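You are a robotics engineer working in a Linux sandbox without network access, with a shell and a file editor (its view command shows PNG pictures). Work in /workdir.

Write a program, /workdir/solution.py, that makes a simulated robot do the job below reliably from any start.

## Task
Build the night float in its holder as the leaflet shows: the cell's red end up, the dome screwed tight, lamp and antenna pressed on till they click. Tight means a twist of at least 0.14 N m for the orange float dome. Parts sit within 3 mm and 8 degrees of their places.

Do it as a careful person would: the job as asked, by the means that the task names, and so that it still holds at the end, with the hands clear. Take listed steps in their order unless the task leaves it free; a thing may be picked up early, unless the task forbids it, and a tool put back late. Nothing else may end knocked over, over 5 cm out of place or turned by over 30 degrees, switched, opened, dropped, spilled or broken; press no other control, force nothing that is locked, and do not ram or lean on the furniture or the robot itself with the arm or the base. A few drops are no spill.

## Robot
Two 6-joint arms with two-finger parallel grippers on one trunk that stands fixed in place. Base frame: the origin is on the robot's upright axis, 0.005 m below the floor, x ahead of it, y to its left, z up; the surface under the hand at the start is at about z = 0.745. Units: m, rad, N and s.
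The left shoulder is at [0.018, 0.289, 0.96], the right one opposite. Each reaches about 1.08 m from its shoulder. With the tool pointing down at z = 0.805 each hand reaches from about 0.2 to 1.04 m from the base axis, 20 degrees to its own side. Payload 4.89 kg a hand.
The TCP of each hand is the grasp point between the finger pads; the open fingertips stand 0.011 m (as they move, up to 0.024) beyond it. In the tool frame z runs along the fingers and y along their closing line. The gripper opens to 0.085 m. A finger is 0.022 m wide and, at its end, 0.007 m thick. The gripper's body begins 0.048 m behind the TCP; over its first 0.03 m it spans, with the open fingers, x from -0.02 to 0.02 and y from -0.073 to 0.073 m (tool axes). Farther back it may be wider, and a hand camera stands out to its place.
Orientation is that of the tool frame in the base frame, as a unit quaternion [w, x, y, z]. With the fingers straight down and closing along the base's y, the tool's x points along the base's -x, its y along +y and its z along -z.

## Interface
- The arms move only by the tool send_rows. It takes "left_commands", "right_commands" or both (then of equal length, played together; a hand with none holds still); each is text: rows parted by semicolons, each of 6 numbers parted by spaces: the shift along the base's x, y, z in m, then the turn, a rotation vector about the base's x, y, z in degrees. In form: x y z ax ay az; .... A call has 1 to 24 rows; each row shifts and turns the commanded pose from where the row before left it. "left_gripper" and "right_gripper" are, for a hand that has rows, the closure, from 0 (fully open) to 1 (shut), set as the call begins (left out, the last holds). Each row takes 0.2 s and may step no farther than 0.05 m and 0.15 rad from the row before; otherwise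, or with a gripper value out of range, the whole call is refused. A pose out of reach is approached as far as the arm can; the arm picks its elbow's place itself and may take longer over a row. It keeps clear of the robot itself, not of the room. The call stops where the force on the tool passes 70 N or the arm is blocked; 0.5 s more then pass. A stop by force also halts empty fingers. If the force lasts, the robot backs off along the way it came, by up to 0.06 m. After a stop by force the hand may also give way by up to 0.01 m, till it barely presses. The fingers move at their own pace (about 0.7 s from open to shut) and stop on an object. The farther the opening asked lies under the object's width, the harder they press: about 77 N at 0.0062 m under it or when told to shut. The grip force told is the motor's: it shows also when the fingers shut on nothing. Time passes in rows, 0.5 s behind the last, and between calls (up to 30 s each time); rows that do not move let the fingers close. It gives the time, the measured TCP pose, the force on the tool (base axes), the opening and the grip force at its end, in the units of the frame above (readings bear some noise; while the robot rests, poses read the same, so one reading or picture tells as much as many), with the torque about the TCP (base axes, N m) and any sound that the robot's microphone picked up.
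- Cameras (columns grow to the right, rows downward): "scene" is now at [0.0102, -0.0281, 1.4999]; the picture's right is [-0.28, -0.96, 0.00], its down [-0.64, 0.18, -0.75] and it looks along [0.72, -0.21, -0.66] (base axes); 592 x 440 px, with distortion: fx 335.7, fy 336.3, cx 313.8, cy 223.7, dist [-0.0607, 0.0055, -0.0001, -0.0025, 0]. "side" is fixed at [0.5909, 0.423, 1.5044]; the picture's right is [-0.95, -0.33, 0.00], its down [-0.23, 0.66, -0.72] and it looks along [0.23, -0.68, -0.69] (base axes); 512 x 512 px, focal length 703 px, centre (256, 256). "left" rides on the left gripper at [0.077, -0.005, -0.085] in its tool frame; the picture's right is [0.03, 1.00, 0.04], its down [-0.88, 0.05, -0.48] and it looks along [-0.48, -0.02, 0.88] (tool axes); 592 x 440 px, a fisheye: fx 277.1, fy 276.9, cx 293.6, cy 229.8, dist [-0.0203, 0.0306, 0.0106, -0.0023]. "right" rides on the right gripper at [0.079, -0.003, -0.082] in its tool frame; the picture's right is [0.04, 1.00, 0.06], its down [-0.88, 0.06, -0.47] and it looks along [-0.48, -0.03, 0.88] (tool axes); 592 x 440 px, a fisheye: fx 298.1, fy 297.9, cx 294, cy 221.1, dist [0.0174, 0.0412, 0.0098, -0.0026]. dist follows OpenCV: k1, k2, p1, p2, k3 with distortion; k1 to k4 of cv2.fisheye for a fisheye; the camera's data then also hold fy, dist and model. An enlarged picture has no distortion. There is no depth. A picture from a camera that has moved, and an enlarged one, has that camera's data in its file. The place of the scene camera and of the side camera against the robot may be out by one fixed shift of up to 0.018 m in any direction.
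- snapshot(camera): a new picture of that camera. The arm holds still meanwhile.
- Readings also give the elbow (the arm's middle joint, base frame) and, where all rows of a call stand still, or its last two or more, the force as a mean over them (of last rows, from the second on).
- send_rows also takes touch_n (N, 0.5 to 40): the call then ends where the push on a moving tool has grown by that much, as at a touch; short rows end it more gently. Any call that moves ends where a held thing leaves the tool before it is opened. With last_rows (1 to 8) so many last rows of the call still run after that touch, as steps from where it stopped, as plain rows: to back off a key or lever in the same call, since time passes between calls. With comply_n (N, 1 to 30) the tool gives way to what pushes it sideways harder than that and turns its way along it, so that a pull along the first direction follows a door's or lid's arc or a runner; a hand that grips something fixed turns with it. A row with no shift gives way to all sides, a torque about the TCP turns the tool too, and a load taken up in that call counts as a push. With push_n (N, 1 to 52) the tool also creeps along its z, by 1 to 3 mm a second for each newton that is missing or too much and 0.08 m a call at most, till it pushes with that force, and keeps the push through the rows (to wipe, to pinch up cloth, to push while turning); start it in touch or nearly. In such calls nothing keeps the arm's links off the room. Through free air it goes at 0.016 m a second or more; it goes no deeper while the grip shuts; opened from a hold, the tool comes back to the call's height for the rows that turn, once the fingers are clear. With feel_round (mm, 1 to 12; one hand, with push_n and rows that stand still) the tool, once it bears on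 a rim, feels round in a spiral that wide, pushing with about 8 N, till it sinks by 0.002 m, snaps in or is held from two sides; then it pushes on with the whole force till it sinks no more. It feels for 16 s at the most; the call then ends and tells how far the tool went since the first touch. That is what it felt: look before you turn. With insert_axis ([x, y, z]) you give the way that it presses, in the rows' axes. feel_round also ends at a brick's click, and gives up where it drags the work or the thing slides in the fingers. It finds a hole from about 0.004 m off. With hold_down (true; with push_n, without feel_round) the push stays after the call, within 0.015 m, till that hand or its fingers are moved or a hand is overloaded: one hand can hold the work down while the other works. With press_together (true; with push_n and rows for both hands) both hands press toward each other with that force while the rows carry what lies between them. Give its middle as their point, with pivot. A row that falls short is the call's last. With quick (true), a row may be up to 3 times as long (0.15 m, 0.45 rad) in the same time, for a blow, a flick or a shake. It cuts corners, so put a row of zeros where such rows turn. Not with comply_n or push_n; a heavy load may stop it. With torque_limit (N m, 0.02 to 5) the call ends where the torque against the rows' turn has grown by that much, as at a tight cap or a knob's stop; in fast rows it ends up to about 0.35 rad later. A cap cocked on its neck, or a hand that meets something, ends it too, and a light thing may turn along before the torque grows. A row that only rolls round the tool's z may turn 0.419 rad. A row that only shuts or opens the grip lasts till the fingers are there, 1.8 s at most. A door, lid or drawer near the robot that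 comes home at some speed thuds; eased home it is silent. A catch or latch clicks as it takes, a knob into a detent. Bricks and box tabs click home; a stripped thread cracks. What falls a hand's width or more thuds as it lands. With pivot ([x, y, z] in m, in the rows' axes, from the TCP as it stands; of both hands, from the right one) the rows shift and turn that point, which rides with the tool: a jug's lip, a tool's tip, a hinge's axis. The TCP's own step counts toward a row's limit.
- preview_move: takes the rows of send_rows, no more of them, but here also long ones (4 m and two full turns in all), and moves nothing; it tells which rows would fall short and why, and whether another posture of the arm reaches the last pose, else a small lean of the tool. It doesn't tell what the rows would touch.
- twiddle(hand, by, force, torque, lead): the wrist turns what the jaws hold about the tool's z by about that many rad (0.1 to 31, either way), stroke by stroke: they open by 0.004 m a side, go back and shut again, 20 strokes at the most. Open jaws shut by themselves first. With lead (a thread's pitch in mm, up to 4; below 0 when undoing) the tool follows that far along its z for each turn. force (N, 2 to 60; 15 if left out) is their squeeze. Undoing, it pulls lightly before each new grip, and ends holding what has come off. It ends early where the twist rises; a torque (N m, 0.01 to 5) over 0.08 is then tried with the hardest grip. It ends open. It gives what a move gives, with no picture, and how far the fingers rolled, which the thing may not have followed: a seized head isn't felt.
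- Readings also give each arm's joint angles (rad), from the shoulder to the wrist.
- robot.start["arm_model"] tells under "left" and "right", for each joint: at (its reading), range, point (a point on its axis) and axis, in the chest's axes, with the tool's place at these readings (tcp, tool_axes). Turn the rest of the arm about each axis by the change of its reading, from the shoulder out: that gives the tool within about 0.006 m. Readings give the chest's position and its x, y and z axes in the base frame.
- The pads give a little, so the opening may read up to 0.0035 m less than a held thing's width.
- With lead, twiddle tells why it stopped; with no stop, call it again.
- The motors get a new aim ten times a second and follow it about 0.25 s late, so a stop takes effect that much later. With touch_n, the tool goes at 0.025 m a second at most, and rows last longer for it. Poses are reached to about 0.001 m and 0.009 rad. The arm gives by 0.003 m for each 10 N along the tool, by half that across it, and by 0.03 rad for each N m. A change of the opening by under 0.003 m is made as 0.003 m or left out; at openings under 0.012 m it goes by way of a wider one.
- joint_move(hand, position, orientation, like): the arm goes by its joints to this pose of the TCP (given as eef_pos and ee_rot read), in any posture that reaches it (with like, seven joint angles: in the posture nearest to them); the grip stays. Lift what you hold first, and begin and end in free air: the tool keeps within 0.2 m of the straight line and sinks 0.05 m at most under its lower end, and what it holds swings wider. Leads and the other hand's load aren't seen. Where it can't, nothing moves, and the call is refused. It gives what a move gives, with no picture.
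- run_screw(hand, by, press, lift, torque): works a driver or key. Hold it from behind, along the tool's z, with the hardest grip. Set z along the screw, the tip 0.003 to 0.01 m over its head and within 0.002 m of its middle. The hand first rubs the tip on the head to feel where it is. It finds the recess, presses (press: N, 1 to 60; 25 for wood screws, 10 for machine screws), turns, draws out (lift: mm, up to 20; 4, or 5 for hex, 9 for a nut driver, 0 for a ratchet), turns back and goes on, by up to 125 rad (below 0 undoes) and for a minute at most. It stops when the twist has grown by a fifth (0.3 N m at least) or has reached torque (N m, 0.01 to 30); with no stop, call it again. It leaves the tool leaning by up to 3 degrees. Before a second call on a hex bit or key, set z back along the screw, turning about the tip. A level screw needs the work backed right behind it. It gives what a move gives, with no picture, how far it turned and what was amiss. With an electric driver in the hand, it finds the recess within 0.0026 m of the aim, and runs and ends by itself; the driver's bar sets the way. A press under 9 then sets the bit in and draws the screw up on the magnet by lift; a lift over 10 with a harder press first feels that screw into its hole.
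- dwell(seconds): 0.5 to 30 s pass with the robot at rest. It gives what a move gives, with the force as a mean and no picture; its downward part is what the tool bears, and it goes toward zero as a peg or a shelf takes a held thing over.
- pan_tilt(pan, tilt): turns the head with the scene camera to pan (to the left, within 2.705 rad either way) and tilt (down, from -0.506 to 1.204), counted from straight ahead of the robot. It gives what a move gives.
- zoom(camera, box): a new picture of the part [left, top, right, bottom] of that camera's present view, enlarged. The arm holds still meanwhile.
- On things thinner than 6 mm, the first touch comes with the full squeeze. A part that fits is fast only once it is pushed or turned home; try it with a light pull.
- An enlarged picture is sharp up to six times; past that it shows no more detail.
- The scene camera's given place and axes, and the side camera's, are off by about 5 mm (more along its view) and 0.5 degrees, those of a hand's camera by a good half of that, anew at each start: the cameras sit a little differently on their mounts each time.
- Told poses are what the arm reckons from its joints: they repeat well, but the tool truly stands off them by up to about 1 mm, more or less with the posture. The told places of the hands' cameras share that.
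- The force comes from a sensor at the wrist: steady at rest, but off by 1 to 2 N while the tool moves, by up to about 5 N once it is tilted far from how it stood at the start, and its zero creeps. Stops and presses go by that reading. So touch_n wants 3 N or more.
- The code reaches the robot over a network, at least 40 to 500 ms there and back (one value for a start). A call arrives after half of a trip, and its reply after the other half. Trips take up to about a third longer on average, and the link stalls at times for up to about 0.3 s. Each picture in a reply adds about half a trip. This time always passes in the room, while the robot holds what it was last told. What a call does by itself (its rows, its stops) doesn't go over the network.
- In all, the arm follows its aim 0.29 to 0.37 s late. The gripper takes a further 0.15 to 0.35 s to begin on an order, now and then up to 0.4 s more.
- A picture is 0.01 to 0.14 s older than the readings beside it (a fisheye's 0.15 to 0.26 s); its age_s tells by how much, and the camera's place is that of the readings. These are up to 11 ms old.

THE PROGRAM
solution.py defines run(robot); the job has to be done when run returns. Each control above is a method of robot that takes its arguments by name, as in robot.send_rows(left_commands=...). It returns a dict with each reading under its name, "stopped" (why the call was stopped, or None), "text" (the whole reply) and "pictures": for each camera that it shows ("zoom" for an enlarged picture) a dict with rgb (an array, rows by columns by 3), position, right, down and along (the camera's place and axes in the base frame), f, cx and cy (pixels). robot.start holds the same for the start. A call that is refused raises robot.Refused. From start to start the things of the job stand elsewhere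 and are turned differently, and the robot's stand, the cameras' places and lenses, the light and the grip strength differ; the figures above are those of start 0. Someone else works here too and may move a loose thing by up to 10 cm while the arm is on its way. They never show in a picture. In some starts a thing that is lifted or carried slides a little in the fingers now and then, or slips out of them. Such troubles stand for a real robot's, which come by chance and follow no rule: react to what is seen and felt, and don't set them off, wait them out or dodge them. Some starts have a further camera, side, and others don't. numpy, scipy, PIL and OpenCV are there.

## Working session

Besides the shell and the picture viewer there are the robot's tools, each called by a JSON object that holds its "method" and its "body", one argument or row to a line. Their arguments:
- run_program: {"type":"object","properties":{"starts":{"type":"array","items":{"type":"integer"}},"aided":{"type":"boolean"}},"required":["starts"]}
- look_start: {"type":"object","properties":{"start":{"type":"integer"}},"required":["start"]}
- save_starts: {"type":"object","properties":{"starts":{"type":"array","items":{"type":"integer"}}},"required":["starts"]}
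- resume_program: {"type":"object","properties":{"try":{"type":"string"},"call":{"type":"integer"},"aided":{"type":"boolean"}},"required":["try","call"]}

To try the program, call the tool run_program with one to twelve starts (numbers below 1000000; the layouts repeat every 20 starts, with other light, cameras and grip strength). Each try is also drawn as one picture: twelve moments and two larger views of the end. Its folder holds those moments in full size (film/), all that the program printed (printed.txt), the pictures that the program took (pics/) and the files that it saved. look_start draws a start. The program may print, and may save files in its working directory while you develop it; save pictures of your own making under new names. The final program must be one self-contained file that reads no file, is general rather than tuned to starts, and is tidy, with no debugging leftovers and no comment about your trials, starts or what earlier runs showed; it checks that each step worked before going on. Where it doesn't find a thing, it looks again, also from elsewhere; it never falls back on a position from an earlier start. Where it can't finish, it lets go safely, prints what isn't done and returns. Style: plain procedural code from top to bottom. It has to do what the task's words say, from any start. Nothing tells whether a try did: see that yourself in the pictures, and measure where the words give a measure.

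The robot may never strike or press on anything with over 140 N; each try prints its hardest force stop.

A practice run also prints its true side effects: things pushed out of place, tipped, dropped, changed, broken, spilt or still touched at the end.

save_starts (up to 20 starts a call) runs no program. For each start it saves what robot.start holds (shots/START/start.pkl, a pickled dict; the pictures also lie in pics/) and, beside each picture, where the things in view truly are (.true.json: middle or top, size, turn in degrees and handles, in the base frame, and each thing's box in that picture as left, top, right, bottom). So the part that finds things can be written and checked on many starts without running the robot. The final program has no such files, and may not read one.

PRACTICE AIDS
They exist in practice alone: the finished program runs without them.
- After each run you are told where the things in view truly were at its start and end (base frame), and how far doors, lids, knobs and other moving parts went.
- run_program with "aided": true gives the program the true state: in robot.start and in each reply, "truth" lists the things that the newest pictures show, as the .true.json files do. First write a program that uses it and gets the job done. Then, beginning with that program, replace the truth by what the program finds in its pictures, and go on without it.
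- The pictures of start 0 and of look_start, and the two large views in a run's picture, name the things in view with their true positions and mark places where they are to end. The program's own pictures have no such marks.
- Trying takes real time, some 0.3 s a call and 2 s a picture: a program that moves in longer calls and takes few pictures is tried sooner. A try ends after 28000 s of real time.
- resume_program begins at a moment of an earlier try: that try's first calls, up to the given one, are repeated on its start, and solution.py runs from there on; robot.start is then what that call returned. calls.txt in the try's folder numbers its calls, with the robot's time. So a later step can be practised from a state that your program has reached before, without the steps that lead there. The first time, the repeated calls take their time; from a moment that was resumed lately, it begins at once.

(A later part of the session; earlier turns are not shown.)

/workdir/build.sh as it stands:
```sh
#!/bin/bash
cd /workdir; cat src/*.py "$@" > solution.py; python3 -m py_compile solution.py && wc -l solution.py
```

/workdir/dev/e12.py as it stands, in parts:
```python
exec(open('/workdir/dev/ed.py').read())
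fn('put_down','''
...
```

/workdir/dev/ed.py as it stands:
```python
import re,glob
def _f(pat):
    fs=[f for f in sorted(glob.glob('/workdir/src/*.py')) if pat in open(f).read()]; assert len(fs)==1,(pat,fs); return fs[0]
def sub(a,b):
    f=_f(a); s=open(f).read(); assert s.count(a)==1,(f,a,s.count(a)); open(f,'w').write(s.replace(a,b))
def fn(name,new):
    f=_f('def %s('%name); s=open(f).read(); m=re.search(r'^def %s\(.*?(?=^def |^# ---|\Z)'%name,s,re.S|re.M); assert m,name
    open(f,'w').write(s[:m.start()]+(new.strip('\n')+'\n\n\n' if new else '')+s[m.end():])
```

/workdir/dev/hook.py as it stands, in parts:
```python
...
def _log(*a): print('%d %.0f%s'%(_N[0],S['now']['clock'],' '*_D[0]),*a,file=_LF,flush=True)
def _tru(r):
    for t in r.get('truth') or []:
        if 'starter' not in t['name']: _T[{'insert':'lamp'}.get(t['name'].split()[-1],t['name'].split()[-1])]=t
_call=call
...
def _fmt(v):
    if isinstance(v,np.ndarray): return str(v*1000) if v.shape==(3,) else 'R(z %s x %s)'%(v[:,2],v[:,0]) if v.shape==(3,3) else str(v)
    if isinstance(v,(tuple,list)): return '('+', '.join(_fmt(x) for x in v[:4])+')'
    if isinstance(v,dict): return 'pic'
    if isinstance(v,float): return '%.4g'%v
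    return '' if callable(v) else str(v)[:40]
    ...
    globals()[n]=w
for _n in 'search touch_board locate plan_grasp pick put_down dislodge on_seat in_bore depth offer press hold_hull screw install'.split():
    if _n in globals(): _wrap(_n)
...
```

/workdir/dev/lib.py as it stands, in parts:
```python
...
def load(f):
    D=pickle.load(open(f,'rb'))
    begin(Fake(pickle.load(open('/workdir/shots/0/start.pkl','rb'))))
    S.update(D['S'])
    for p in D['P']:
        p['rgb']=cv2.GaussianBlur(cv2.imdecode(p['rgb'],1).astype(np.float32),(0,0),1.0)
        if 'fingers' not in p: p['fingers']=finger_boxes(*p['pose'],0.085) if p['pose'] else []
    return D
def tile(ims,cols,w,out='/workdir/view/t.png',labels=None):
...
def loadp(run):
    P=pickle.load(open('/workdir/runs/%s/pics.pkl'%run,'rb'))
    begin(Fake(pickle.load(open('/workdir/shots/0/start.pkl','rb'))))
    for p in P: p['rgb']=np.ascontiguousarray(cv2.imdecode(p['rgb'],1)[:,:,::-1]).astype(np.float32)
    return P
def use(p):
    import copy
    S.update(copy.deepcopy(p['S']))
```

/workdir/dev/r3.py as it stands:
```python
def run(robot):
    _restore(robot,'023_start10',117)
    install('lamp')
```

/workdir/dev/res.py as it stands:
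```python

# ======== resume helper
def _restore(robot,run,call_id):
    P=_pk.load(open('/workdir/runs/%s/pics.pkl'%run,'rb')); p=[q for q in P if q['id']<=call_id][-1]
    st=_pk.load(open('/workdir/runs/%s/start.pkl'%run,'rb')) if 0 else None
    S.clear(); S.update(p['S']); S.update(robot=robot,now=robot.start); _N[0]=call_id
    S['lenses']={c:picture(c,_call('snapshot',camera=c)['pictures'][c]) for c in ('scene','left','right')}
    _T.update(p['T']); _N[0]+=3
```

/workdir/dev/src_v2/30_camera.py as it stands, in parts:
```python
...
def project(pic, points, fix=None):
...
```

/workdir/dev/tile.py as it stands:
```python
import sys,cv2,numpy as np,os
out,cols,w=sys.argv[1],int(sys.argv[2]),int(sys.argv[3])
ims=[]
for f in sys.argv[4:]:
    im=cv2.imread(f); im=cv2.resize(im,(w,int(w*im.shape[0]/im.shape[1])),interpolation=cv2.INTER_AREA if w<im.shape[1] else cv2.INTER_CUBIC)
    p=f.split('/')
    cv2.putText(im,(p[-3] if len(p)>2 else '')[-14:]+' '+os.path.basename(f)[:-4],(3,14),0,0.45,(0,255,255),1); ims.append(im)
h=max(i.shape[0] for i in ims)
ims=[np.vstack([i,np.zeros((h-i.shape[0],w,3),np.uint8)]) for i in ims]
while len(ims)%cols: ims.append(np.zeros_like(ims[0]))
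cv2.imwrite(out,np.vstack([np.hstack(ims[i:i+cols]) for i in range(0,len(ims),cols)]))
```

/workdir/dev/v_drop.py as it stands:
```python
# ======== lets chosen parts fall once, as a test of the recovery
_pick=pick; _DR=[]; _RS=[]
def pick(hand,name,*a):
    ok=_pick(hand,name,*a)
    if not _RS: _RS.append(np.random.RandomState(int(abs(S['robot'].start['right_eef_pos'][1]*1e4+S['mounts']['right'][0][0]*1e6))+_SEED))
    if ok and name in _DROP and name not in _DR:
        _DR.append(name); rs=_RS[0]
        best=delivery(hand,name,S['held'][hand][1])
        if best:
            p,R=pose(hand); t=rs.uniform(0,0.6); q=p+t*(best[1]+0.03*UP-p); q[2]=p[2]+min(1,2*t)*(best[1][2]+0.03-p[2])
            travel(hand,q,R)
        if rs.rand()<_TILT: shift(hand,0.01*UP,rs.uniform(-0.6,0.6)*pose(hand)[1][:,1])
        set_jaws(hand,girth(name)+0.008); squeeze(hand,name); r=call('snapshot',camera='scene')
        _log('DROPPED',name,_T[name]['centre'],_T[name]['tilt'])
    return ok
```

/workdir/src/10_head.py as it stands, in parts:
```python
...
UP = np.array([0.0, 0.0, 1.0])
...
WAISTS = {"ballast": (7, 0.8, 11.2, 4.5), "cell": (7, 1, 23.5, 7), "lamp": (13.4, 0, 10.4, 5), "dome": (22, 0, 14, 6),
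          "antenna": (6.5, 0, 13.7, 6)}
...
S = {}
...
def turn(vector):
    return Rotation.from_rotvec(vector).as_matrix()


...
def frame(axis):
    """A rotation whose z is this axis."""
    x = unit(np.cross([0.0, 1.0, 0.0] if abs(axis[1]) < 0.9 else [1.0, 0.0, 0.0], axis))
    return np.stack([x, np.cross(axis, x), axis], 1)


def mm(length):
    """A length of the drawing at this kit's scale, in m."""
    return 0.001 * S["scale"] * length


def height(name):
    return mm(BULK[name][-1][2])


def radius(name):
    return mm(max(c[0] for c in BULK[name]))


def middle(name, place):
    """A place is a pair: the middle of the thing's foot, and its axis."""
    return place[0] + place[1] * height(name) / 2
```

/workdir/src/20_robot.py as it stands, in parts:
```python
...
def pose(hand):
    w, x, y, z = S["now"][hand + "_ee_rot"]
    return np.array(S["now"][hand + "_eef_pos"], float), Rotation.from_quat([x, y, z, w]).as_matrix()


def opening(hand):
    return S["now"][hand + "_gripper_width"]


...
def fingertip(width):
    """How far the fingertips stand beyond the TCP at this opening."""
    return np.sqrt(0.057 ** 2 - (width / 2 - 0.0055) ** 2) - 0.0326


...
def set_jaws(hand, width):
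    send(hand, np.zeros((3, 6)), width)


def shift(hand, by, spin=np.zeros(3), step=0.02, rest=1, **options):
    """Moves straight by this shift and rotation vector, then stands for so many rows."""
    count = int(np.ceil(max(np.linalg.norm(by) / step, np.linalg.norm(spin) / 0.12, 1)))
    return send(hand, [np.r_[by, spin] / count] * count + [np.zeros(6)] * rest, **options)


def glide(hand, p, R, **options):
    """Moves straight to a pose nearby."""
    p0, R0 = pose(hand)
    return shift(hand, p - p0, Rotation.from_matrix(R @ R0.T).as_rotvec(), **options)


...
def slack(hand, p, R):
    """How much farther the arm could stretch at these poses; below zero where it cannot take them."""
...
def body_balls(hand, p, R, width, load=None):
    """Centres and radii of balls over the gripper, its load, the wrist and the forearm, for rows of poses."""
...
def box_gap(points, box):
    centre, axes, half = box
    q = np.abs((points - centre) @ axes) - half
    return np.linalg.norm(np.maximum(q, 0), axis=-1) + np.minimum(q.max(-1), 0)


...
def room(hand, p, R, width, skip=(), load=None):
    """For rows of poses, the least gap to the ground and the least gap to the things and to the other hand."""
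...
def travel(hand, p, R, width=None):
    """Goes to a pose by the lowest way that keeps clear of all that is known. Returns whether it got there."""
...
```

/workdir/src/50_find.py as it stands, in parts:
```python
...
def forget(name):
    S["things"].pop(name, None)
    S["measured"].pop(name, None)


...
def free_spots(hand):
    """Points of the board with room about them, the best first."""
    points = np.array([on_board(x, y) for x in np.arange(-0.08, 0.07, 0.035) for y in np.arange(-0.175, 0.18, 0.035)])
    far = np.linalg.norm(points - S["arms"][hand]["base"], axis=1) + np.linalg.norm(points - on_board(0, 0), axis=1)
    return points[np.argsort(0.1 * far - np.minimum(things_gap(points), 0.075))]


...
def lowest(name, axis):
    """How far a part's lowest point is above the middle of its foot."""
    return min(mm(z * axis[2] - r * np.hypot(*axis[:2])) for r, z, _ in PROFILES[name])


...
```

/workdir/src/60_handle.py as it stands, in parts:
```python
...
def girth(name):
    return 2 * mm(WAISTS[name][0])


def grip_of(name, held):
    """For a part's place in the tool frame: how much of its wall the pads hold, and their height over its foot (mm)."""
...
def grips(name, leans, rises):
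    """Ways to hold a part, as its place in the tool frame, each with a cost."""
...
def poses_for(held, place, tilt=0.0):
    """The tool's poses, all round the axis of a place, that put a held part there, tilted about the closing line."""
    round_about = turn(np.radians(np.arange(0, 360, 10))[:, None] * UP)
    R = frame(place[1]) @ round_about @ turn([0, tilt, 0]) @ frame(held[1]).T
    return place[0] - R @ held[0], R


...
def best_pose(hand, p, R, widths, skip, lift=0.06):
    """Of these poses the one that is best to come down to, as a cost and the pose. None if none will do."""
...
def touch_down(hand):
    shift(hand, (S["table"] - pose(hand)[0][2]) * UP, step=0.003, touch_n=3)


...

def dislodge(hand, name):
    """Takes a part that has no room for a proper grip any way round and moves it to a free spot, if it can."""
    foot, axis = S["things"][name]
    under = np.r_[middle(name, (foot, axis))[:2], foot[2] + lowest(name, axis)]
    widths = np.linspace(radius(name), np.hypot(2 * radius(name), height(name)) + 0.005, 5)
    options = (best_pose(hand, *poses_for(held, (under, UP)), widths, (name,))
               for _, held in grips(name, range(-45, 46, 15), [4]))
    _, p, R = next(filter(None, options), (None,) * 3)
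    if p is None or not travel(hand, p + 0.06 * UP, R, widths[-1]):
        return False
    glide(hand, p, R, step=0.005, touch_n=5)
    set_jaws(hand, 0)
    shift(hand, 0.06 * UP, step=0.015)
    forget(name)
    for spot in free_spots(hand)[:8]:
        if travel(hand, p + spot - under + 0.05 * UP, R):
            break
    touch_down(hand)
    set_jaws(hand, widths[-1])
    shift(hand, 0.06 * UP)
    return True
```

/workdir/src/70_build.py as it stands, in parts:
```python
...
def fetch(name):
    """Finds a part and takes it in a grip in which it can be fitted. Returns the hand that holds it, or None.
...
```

View /workdir/view/t.png

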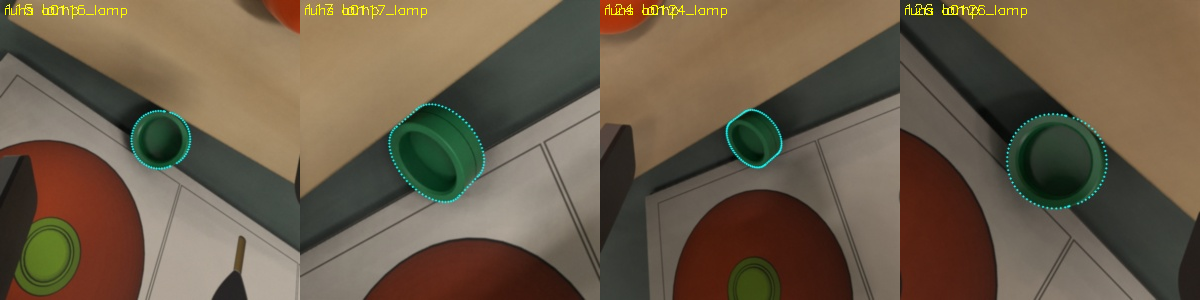

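```bash
cd /workdir; cat > dev/c10.py <<'E'
exec(open('/workdir/dev/lib.py').read())
P=loadp('023_start10'); p=[q for q in P if q['id']==120][0]; use(p)
name='lamp'; hand='right'
foot,axis=S['things'][name]; m=middle(name,(foot,axis)); print(m,axis,S['table'],foot[2]+lowest(name,axis))
print('gaps',box_gap(m,S['board']),box_gap(m,S['leaflet']),S['leaflet'],p['T'].get('leaflet'))
under = np.r_[m[:2], foot[2] + lowest(name, axis)]
S['now']=[q for q in P if q['id']==117][0]['S']['now']
for c,held in grips(name, range(-45, 46, 15), [4])[:12]:
    pp,R=poses_for(held,(under,UP)); g,t=room(hand,pp,R,0.038,(name,)); i=np.minimum(g,t).argmax()
    print(held,g[i],t[i],slack(hand,pp,R)[i], g.max(), t.max())
ims=[]
for q in [q for q in P if q['id'] in(115,117,124,126)]:
    im=q['rgb'].astype(np.uint8)
    for box,pts,col in ((S['leaflet'],[(-1,t,-1) for t in np.linspace(-1,1,200)],(255,255,0)),(S['board'],[(1,t,1) for t in np.linspace(-1,1,200)],(0,255,255))):
        for a in project(q,box[0]+(np.array(pts)*box[2])@box[1].T): cv2.circle(im,tuple(int(v) for v in np.clip(a,-99,9999)),3,col,-1)
    ims.append(im)
tile(ims,4,300)
E
rm -f view/t.png; python3 dev/c10.py
```

```text
[ 0.7988 -0.1489  0.745 ] [ 0.3594  0.4876 -0.7957] 0.7351388372156722 0.7359060404942714
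gaps 0.01586346268114215 0.017058249313147672 (array([ 0.9575, -0.0575,  0.8531]), array([[ 0.9318,  0.2004,  0.3027],
       [-0.1906,  0.9797, -0.0619],
       [-0.309 ,  0.    ,  0.9511]]), array([0.08  , 0.2221, 0.15  ])) {'name': 'night float leaflet', 'centre': [0.931, -0.048, 0.869], 'size': [0.421, 0.193, 0.266], 'yaw': -102.0, 'tilt': 0, 'foot_top_z': [0.736, 1.002]}
(array([0.    , 0.    , 0.0279]), array([ 0.,  0., -1.])) -0.004271725830042627 -0.005167992052917989 0.13423410925987866 0.002769747388045635 -0.0034396958937155837
(array([0.003 , 0.    , 0.0279]), array([ 0.,  0., -1.])) -0.004501906682641823 -0.0059485376021626325 0.1327185039759956 0.005758990258712982 -0.0059485376021626325
(array([-0.003 ,  0.    ,  0.0279]), array([ 0.,  0., -1.])) -0.0039030137485445617 -0.002568484081363367 0.1372239516816821 0.00575899025871301 -0.0009308541852685627
(array([0.005 , 0.    , 0.0279]), array([ 0.,  0., -1.])) -0.002860674793656098 -0.007621098741127392 0.13170332262984286 0.005901847058587465 -0.007621098741127392
(array([-0.005 ,  0.    ,  0.0279]), array([ 0.,  0., -1.])) -0.002322394402255323 -0.002547740170628029 0.13898485834165197 0.005901847058587465 0.0007417069536962105
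```

View /workdir/view/t.png

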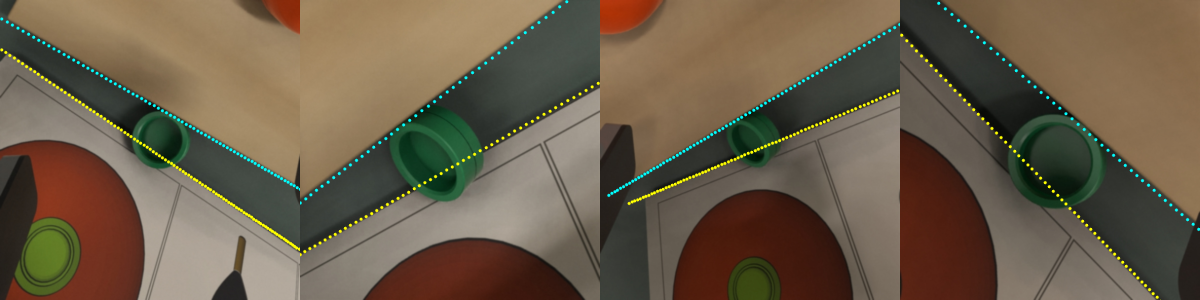

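```bash
cd /workdir; cat > dev/e13.py <<'E'
exec(open('/workdir/dev/ed.py').read())
sub('''import re

import cv2''','''import re
from itertools import product

import cv2''')
fn('grips','''
def grip(name, lean, rise, aside):
    """A part's place in the tool frame when the fingers lean so (degrees) and stay this far (mm) above its foot."""
    axis = turn([0, -np.radians(lean), 0]) @ -UP
    return fingertip(girth(name)) * UP - (mm(rise) + 0.011 * abs(axis[0])) * axis + aside * frame(axis)[:, 0], axis


def grips(name, leans, rises):
    """The ways to hold a part by its wall, each with a cost, the best first."""
    found = []
    for lean, rise, aside in product(leans, rises, (0, -0.003, 0.003, -0.005, 0.005, -0.009, 0.009)):
        foot, axis = grip(name, lean, rise, aside)
        held = grip_of(name, (foot, axis))[0]
        inside = grip_of(name, (foot + 0.002 * UP, axis))[0] and abs(aside * axis[2]) < 0.0055
        if held >= WAISTS[name][3] and inside:
            cost = abs(np.radians(lean)) + (lean != 0) + 150 * abs(aside + 0.009 * axis[0]) - 0.1 * min(held, 10)
            found.append((cost, (foot, axis)))
    return sorted(found, key=lambda choice: choice[0])
''')
fn('dislodge','''
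def dislodge(hand, name):
    """Takes a part that has no room for a proper grip any way round and moves it to a free spot, if it can."""
    foot, axis = S["things"][name]
    under = np.r_[middle(name, (foot, axis))[:2], foot[2] + lowest(name, axis)]
    widths = np.linspace(radius(name), np.hypot(2 * radius(name), height(name)) + 0.005, 5)
    for way in product((2, 5), (0, 0.003, -0.003, 0.006, -0.006), (0, 15, -15, 30, -30, 45, -45)):
        rise, aside, lean = way
        best = best_pose(hand, *poses_for(grip(name, lean, rise, aside), (under, UP)), widths, (name,))
        if best and travel(hand, best[1] + 0.06 * UP, best[2], widths[-1]):
            break
    else:
        return False
    _, p, R = best
    glide(hand, p, R, step=0.005, touch_n=5)
    set_jaws(hand, 0)
    shift(hand, 0.06 * UP, step=0.015)
    forget(name)
    for spot in free_spots(hand)[:8]:
        if travel(hand, p + spot - under + 0.05 * UP, R):
            break
    touch_down(hand)
    set_jaws(hand, widths[-1])
    shift(hand, 0.06 * UP)
    return True
''')
sub('''    for way in product((2, 5), (0, 0.003, -0.003, 0.006, -0.006), (0, 15, -15, 30, -30, 45, -45)):
        rise, aside, lean = way
''','''    for rise, aside, lean in product((2, 5), (0, 0.003, -0.003, 0.006, -0.006), (0, 15, -15, 30, -30, 45, -45)):
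''')
E
python3 dev/e13.py; ./build.sh dev/hook.py dev/res.py dev/r3.py; python3 - <<'E'
exec(open('/workdir/dev/lib.py').read())
S['scale']=1; print(grip('cell',30,2,0), np.sin(np.radians(30)))
E
```

```text
1543 solution.py
(array([-0.0037,  0.    ,  0.0309]), array([ 0.5  ,  0.   , -0.866])) 0.49999999999999994
```

{"method": "resume_program", "body": {
  "try": "023_start10",
  "call": 117,
  "aided": true
}}

```text
start 10: the program ran to its end; ended at 346 s after 63 calls; force stops 0; side effects: none; picture: runs/025_start10/film.png
truly, at the start (base frame, m): brass ballast middle [0.722, 0.047, 0.756], turned -31.0 degrees; blue cell middle [0.746, 0.168, 0.763], turned -56.0 degrees; green lamp insert middle [0.744, -0.168, 0.76], turned -98.0 degrees; orange float dome middle [0.698, -0.137, 0.775], turned 122.0 degrees; lime antenna middle [0.634, -0.165, 0.778], turned -107.0 degrees; black float hull middle [0.673, 0.007, 0.795], turned -95.0 degrees; night float kit board middle [0.673, 0.007, 0.755], turned -95.0 degrees
truly, at the end (base frame, m): blue cell middle [0.673, 0.008, 0.826], turned -48.0 degrees; green lamp insert middle [0.673, 0.007, 0.845], turned -67.0 degrees; orange float dome middle [0.696, -0.137, 0.775], turned 122.0 degrees; lime antenna middle [0.634, -0.165, 0.778], turned -107.0 degrees; black float hull middle [0.673, 0.007, 0.795], turned -95.0 degrees; night float kit board middle [0.673, 0.007, 0.755], turned -95.0 degrees; night float leaflet middle [0.948, -0.047, 0.869], turned -99.0 degrees
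truly, parts that move: card box left back ear turns from 90 (shut) to 0 (open) degrees: 0 at the start, 0 to 0 on the way, 0 at the end; card box left side turns from 90 (shut) to 0 (open) degrees: 0 at the start, 0 to 0 on the way, 0 at the end; card box left front ear turns from 90 (shut) to 0 (open) degrees: 0 at the start, 0 to 0 on the way, 0 at the end; card box left lid wing turns from 90 (shut) to 0 (open) degrees: 0 at the start, 0 to 0 on the way, 0 at the end
```

```bash
cd /workdir; cut -c1-170 runs/025_start10/log.txt | head -50
```

```text
124 233   recognise lamp [0.87, 0.96] mid [ 799.2 -148.9  744.5] tilt 142.7 | err [0.2 0.1 0.5] true tilt 144 1.6s
124 233  locate lamp right -> True 1.8s
124 233  plan_grasp right lamp -> None 0.0s
124 233  plan_grasp right lamp -> None 0.3s
124 233  plan_grasp right lamp -> None 0.3s
124 233  plan_grasp right lamp -> None 0.3s
131 258   ! send_rows the force on the tool changed by as much as was as [] [578.4 -53.8 781.4] [0.6, 0.2, 0.4] 0.01 0.0128
133 261  dislodge right lamp -> True 0.1s
136 266  search lamp -> True 0.1s
140 274   recognise lamp [0.95, 0.72] mid [594.  -60.8 764.4] tilt 88.5 | err [-1.   0.2  0.4] true tilt 90 1.6s
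140 274  locate lamp right -> True 1.8s
140 274  plan_grasp right lamp -> ([598.4 -47.2 780. ], R(z [-0.1 -0.5 -0.9] x [-0.5 -0.7  0.5]), 0.04361) 0.0s
142 280   fit pick lamp [0.83] moved [ 0.3  0.3 -0. ] 0.0 deg mid [594.2 -60.5 764.4] tilt 88.5 | err [-0.8  0.5  0.4] true tilt 90
145 288  pick right lamp -> True 0.1s
148 295   fit check_grip lamp [0.3] moved [-0. -0.  0.] 0.2 deg mid [673.4   7.1 860.8] tilt 0.2 | err [-0.6 -0.9 -0.2] true tilt 1
148 295   fit check_hull hull [0.51] moved [-1. -1. -0.] 0.0 deg mid [671.7   6.1 795.6] tilt 0.0 | err [-1.3 -0.9  0.6] true tilt 0
150 300   ! send_rows the force on the tool changed by as much as was as [] [663.3  -4.9 861.1] [-1.5, -0.4, -1.0] -0.09 0.0272
150 300   depth right -> 83.9 0.0s
150 300  offer right lamp -> True 0.2s
156 310   fit inspect hull [0.88, 0.74] moved [-0.1 -0.2  0. ] 0.2 deg mid [672.8   7.2 795.7] tilt 0.2 | err [-0.2  0.2  0.7] true tilt 0
156 310   recognise lamp [0.78, 0.69] mid [673.2   7.2 846.5] tilt 0.5 | err [-0.8  0.2  0.5] true tilt 0 1.6s
156 310  on_seat right lamp -> 1.247 1.9s
160 321   ! send_rows the force on the tool changed by as much as was as [] [673.1   7.9 870.8] [0.8, 0.0, -0.2] 0.01 0.0104
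171 333   ! send_rows None ['snap'] [673.6   7.2 868.7] [-1.0, 0.1, 37.8] 0.01 0.0104
176 340  press right lamp -> True 0.0s
180 346   fit inspect hull [0.73, 0.88] moved [ 0.1 -0.2  0. ] 0.2 deg mid [673.    7.2 795.6] tilt 0.2 | err [0.  0.2 0.6] true tilt 0
180 346   recognise lamp [0.66, 0.76] mid [673.1   7.2 845. ] tilt 0.6 | err [ 0.1  0.2 -0. ] true tilt 0 1.6s
180 346  on_seat right lamp -> -0.2238 1.9s
180 346 install lamp -> None 9.0s
```

```bash
cd /workdir; cat > dev/r4.py <<'E'
_c2=call
def call(control,**a):
    r0=_c2(control,**a)
    if 'dislodge' in [f.name for f in _tb.extract_stack()]:
        r=_call('snapshot',camera='scene'); _tru(r); p,R=pose('right'); c,rr=body_balls('right',p[None],R[None],opening('right')); g=box_gap(c[0],S['leaflet'])-rr
        _log(control,p*1000,_fmt(R),r0['right_wrist_force'],r0['right_ft_torque'],_T['leaflet']['centre'],'gap %.4f'%g.min(),(c[0][g.argmin()]-p)@R*1000,rr[g.argmin()])
        if 'side' in S['robot'].start['text']: pass
        im=_call('zoom',camera='scene',box=[200,20,500,320])['pictures']['zoom']['rgb']; cv2.imwrite('s%d.jpg'%_N[0],np.asarray(im)[:,:,::-1])
    return r0
def run(robot):
    _restore(robot,'023_start10',117)
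    fetch('lamp')
E
./build.sh dev/hook.py dev/res.py dev/r4.py
```

```text
1552 solution.py
```

{"method": "resume_program", "body": {
  "try": "023_start10",
  "call": 117,
  "aided": true
}}

```text
start 10: the program ran to its end; ended at 265 s after 34 calls; force stops 0; side effects: none; picture: runs/026_start10/film.png
truly, at the start (base frame, m): brass ballast middle [0.722, 0.047, 0.756], turned -31.0 degrees; blue cell middle [0.746, 0.168, 0.763], turned -56.0 degrees; green lamp insert middle [0.744, -0.168, 0.76], turned -98.0 degrees; orange float dome middle [0.698, -0.137, 0.775], turned 122.0 degrees; lime antenna middle [0.634, -0.165, 0.778], turned -107.0 degrees; black float hull middle [0.673, 0.007, 0.795], turned -95.0 degrees; night float kit board middle [0.673, 0.007, 0.755], turned -95.0 degrees
truly, at the end (base frame, m): blue cell middle [0.673, 0.008, 0.826], turned -48.0 degrees; green lamp insert middle [0.588, -0.053, 0.759], turned 20.0 degrees; orange float dome middle [0.696, -0.137, 0.775], turned 122.0 degrees; lime antenna middle [0.634, -0.165, 0.778], turned -107.0 degrees; black float hull middle [0.673, 0.007, 0.795], turned -95.0 degrees; night float kit board middle [0.673, 0.007, 0.755], turned -95.0 degrees; night float leaflet middle [0.931, -0.048, 0.869], turned -102.0 degrees
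```

```bash
cd /workdir; cut -c1-230 runs/026_start10/log.txt | tail -12; rm -f view/t.png; python3 dev/tile.py view/t.png 3 450 runs/026_start10/s12[567].jpg
```

```text
124 233 plan_grasp right lamp -> None 0.3s
125 242   send_rows [ 734.2 -167.7  837.2] R(z [ 0.5 -0.1 -0.9] x [ 0.9 -0.1  0.5]) [-0.4, 0.1, -0.5] [-0.02, -0.08, 0.01] [0.931, -0.048, 0.869] gap 0.0788 [ 7.5 23.5 18.9] 0.0037
126 244   send_rows [ 790.2 -146.9  824.5] R(z [ 0.5 -0.1 -0.9] x [ 0.9 -0.1  0.5]) [0.1, -0.3, -0.4] [0.03, -0.02, 0.02] [0.931, -0.048, 0.869] gap 0.0267 [ 7.5 23.5 18.9] 0.0037
127 248  send_rows [ 790.5 -146.8  762.8] R(z [ 0.5 -0.1 -0.9] x [ 0.9 -0.1  0.5]) [0.1, 0.2, 0.3] [-0.02, 0.03, 0.02] [0.931, -0.048, 0.869] gap 0.0073 [ 7.5 23.5 18.9] 0.0037
128 250  send_rows [ 790.5 -146.8  762.8] R(z [ 0.5 -0.1 -0.9] x [ 0.9 -0.1  0.5]) [0.4, -0.1, 0.4] [0.01, 0.08, 0.04] [0.931, -0.048, 0.869] gap 0.0065 [ 7.5 17.7 20.1] 0.0037
129 252  send_rows [ 790.5 -146.9  823.5] R(z [ 0.5 -0.1 -0.9] x [ 0.9 -0.1  0.5]) [-0.5, 0.0, -1.2] [0.01, -0.16, 0.0] [0.931, -0.048, 0.869] gap 0.0253 [ 7.5 17.7 20.1] 0.0037
130 256   send_rows [577.5 -53.9 827.2] R(z [ 0.5 -0.1 -0.9] x [ 0.9 -0.2  0.5]) [0.0, 0.5, -0.4] [-0.07, -0.01, -0.01] [0.931, -0.048, 0.869] gap 0.2427 [ 7.5 17.7 20.1] 0.0037
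131 260  ! send_rows the force on the tool changed by as much as was as [] [578.3 -53.7 777.1] [0.4, 0.2, -0.1] 0.02 0.028
131 260  send_rows [578.3 -53.7 777.1] R(z [ 0.5 -0.1 -0.9] x [ 0.9 -0.2  0.5]) [0.4, 0.2, -0.1] [0.0, 0.04, 0.02] [0.931, -0.048, 0.869] gap 0.2309 [ 7.5 17.7 20.1] 0.0037
132 263  send_rows [578.4 -53.8 777.2] R(z [ 0.5 -0.1 -0.9] x [ 0.9 -0.2  0.5]) [0.1, 0.2, 0.1] [-0.01, 0.03, 0.02] [0.931, -0.048, 0.869] gap 0.2313 [ 7.5 23.3 18.9] 0.0037
133 265  send_rows [577.8 -53.9 837.1] R(z [ 0.5 -0.1 -0.9] x [ 0.9 -0.2  0.5]) [0.7, -0.1, -1.0] [0.0, 0.01, 0.0] [0.931, -0.048, 0.869] gap 0.2462 [ 7.5 23.3 18.9] 0.0037
133 265 dislodge right lamp -> True 0.3s
```

View /workdir/view/t.png

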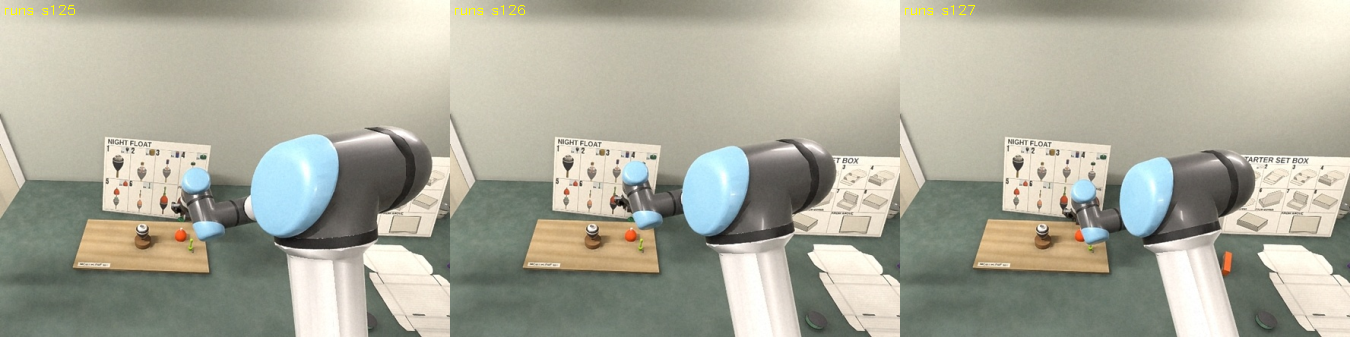

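```bash
cd /workdir; cat > dev/c11.py <<'E'
import pickle,glob,sys,numpy as np
# when did things that should stay put move?
for f in [g for a in sys.argv[1:] for g in sorted(glob.glob('/workdir/runs/%s*/pics.pkl'%a))]:
    P=pickle.load(open(f,'rb')); last={}; out=[]; pid=0
    for p in P:
        for k,t in p['T'].items():
            if k in('ballast','cell','lamp','dome','antenna'): continue
            c=np.array(t['centre'])
            if k in last and np.linalg.norm(c-last[k])>0.0025: out.append('%s %d-%d(%s) %s'%(k,pid,p['id'],p['why'],np.round((c-last[k])*1000)))
            last[k]=c
        pid=p['id']
    print(f.split('/')[-2],[o for o in out if o.split()[0] in('leaflet','board','hull','spool','carton')])
E
python3 dev/c11.py 025 024 023 021 016
```

```text
023_start0 []
023_start1 []
023_start10 []
023_start2 []
023_start4 []
023_start6 ['hull 192-194(offer) [0. 3. 1.]']
023_start7 []
023_start8 []
021_start11 []
021_start12 []
021_start13 []
021_start14 []
021_start15 []
021_start16 []
021_start18 []
021_start19 []
021_start23 []
021_start28 []
021_start5 []
021_start9 []
016_start0 []
016_start1 []
016_start10 []
016_start17 ['board 234-240(check_grip) [-2.  2.  0.]']
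016_start3 []
016_start4 []
016_start41 []
016_start5 ['hull 224-230(check_grip) [-3.  1.  0.]', 'board 224-230(check_grip) [-3.  1.  0.]']
016_start6 []
016_start7 []
016_start8 ['hull 90-94(inspect) [2. 2. 0.]', 'board 90-94(inspect) [2. 2. 0.]']
016_start9 ['hull 152-155(check_grip) [ 1. -1. 24.]', 'hull 155-158(check_grip) [-1.  1. -3.]', 'hull 158-161(check_grip) [2. 0. 3.]', 'hull 164-167(check_grip) [-4.  0.  2.]', 'hull 167-170(check_grip) [  0.   1. -11.]', 'hull 170-173(check_grip) [ 3.  1. 10.]', 'hull 176-179(check_grip) [-1. -2.  2.]', 'hull 182-185(check_grip) [1. 3. 2.]', 'hull 185-188(check_grip) [  0.   0. -25.]', 'hull 188-191(check_grip) [ 2. -3. 25.]']
```

```bash
cd /workdir; ls runs/025_start10/film runs/025_start10/pics | head -60; for f in runs/025_start10/pics/*.true.json; do python3 - $f <<'E'
import json,sys
d=json.load(open(sys.argv[1])); d=d if isinstance(d,list) else d.get('things',d)
print(sys.argv[1].split('/')[-1],[t['centre'] for t in d if 'float leaflet' in t['name']])
E
done 2>&1 | head -30
```

```text
runs/025_start10/film:
00_226s.png
01_227s.png
02_242s.png
03_242s.png
04_257s.png
05_274s.png
06_293s.png
07_310s.png
08_326s.png
09_326s.png
10_346s.png
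11_346s.png

runs/025_start10/pics:
147_zoom.json
147_zoom.png
148_scene.json
148_scene.png
149_left.json
149_left.png
150_right.json
150_right.png
152_zoom.json
152_zoom.png
154_zoom.json
154_zoom.png
167_zoom.json
167_zoom.png
168_zoom.json
168_zoom.png
170_zoom.json
170_zoom.png
173_zoom.json
173_zoom.png
175_zoom.json
175_zoom.png
182_zoom.json
182_zoom.png
188_zoom.json
188_zoom.png
191_zoom.json
191_zoom.png
214_zoom.json
214_zoom.png
217_zoom.json
217_zoom.png
Traceback (most recent call last):
  File "<stdin>", line 2, in <module>
FileNotFoundError: [Errno 2] No such file or directory: 'runs/025_start10/pics/*.true.json'
```

```bash
cd /workdir; rm -f view/t.png; python3 dev/tile.py view/t.png 3 480 runs/025_start10/film/0[245678]_*.png
```

```text
(no output)
```

View /workdir/view/t.png

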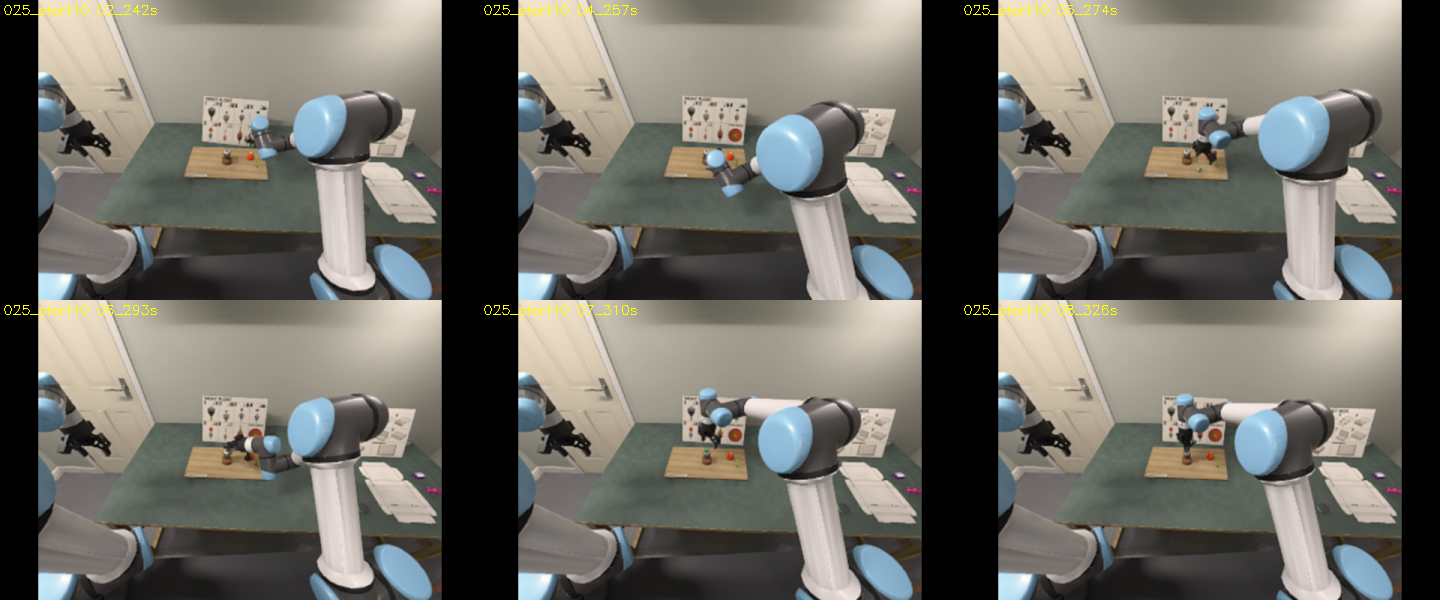

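```bash
cd /workdir; cat > dev/e14.py <<'E'
exec(open('/workdir/dev/ed.py').read())
sub('''    set_jaws(hand, 0)
    shift(hand, 0.06 * UP, step=0.015)
''','''    for width in np.arange(widths[-1] - 0.004, 0, -0.0032):
        if S["now"][hand + "_finger_force"] < 18:
            set_jaws(hand, width)
    shift(hand, 0.06 * UP, step=0.015)
''')
E
python3 dev/e14.py; cat > dev/v_d1.py <<'E'
_DROP=('ballast','cell','lamp','dome','antenna'); _SEED=1; _TILT=0.8
E
./build.sh dev/hook.py dev/v_drop.py dev/v_d1.py
```

```text
1550 solution.py
```

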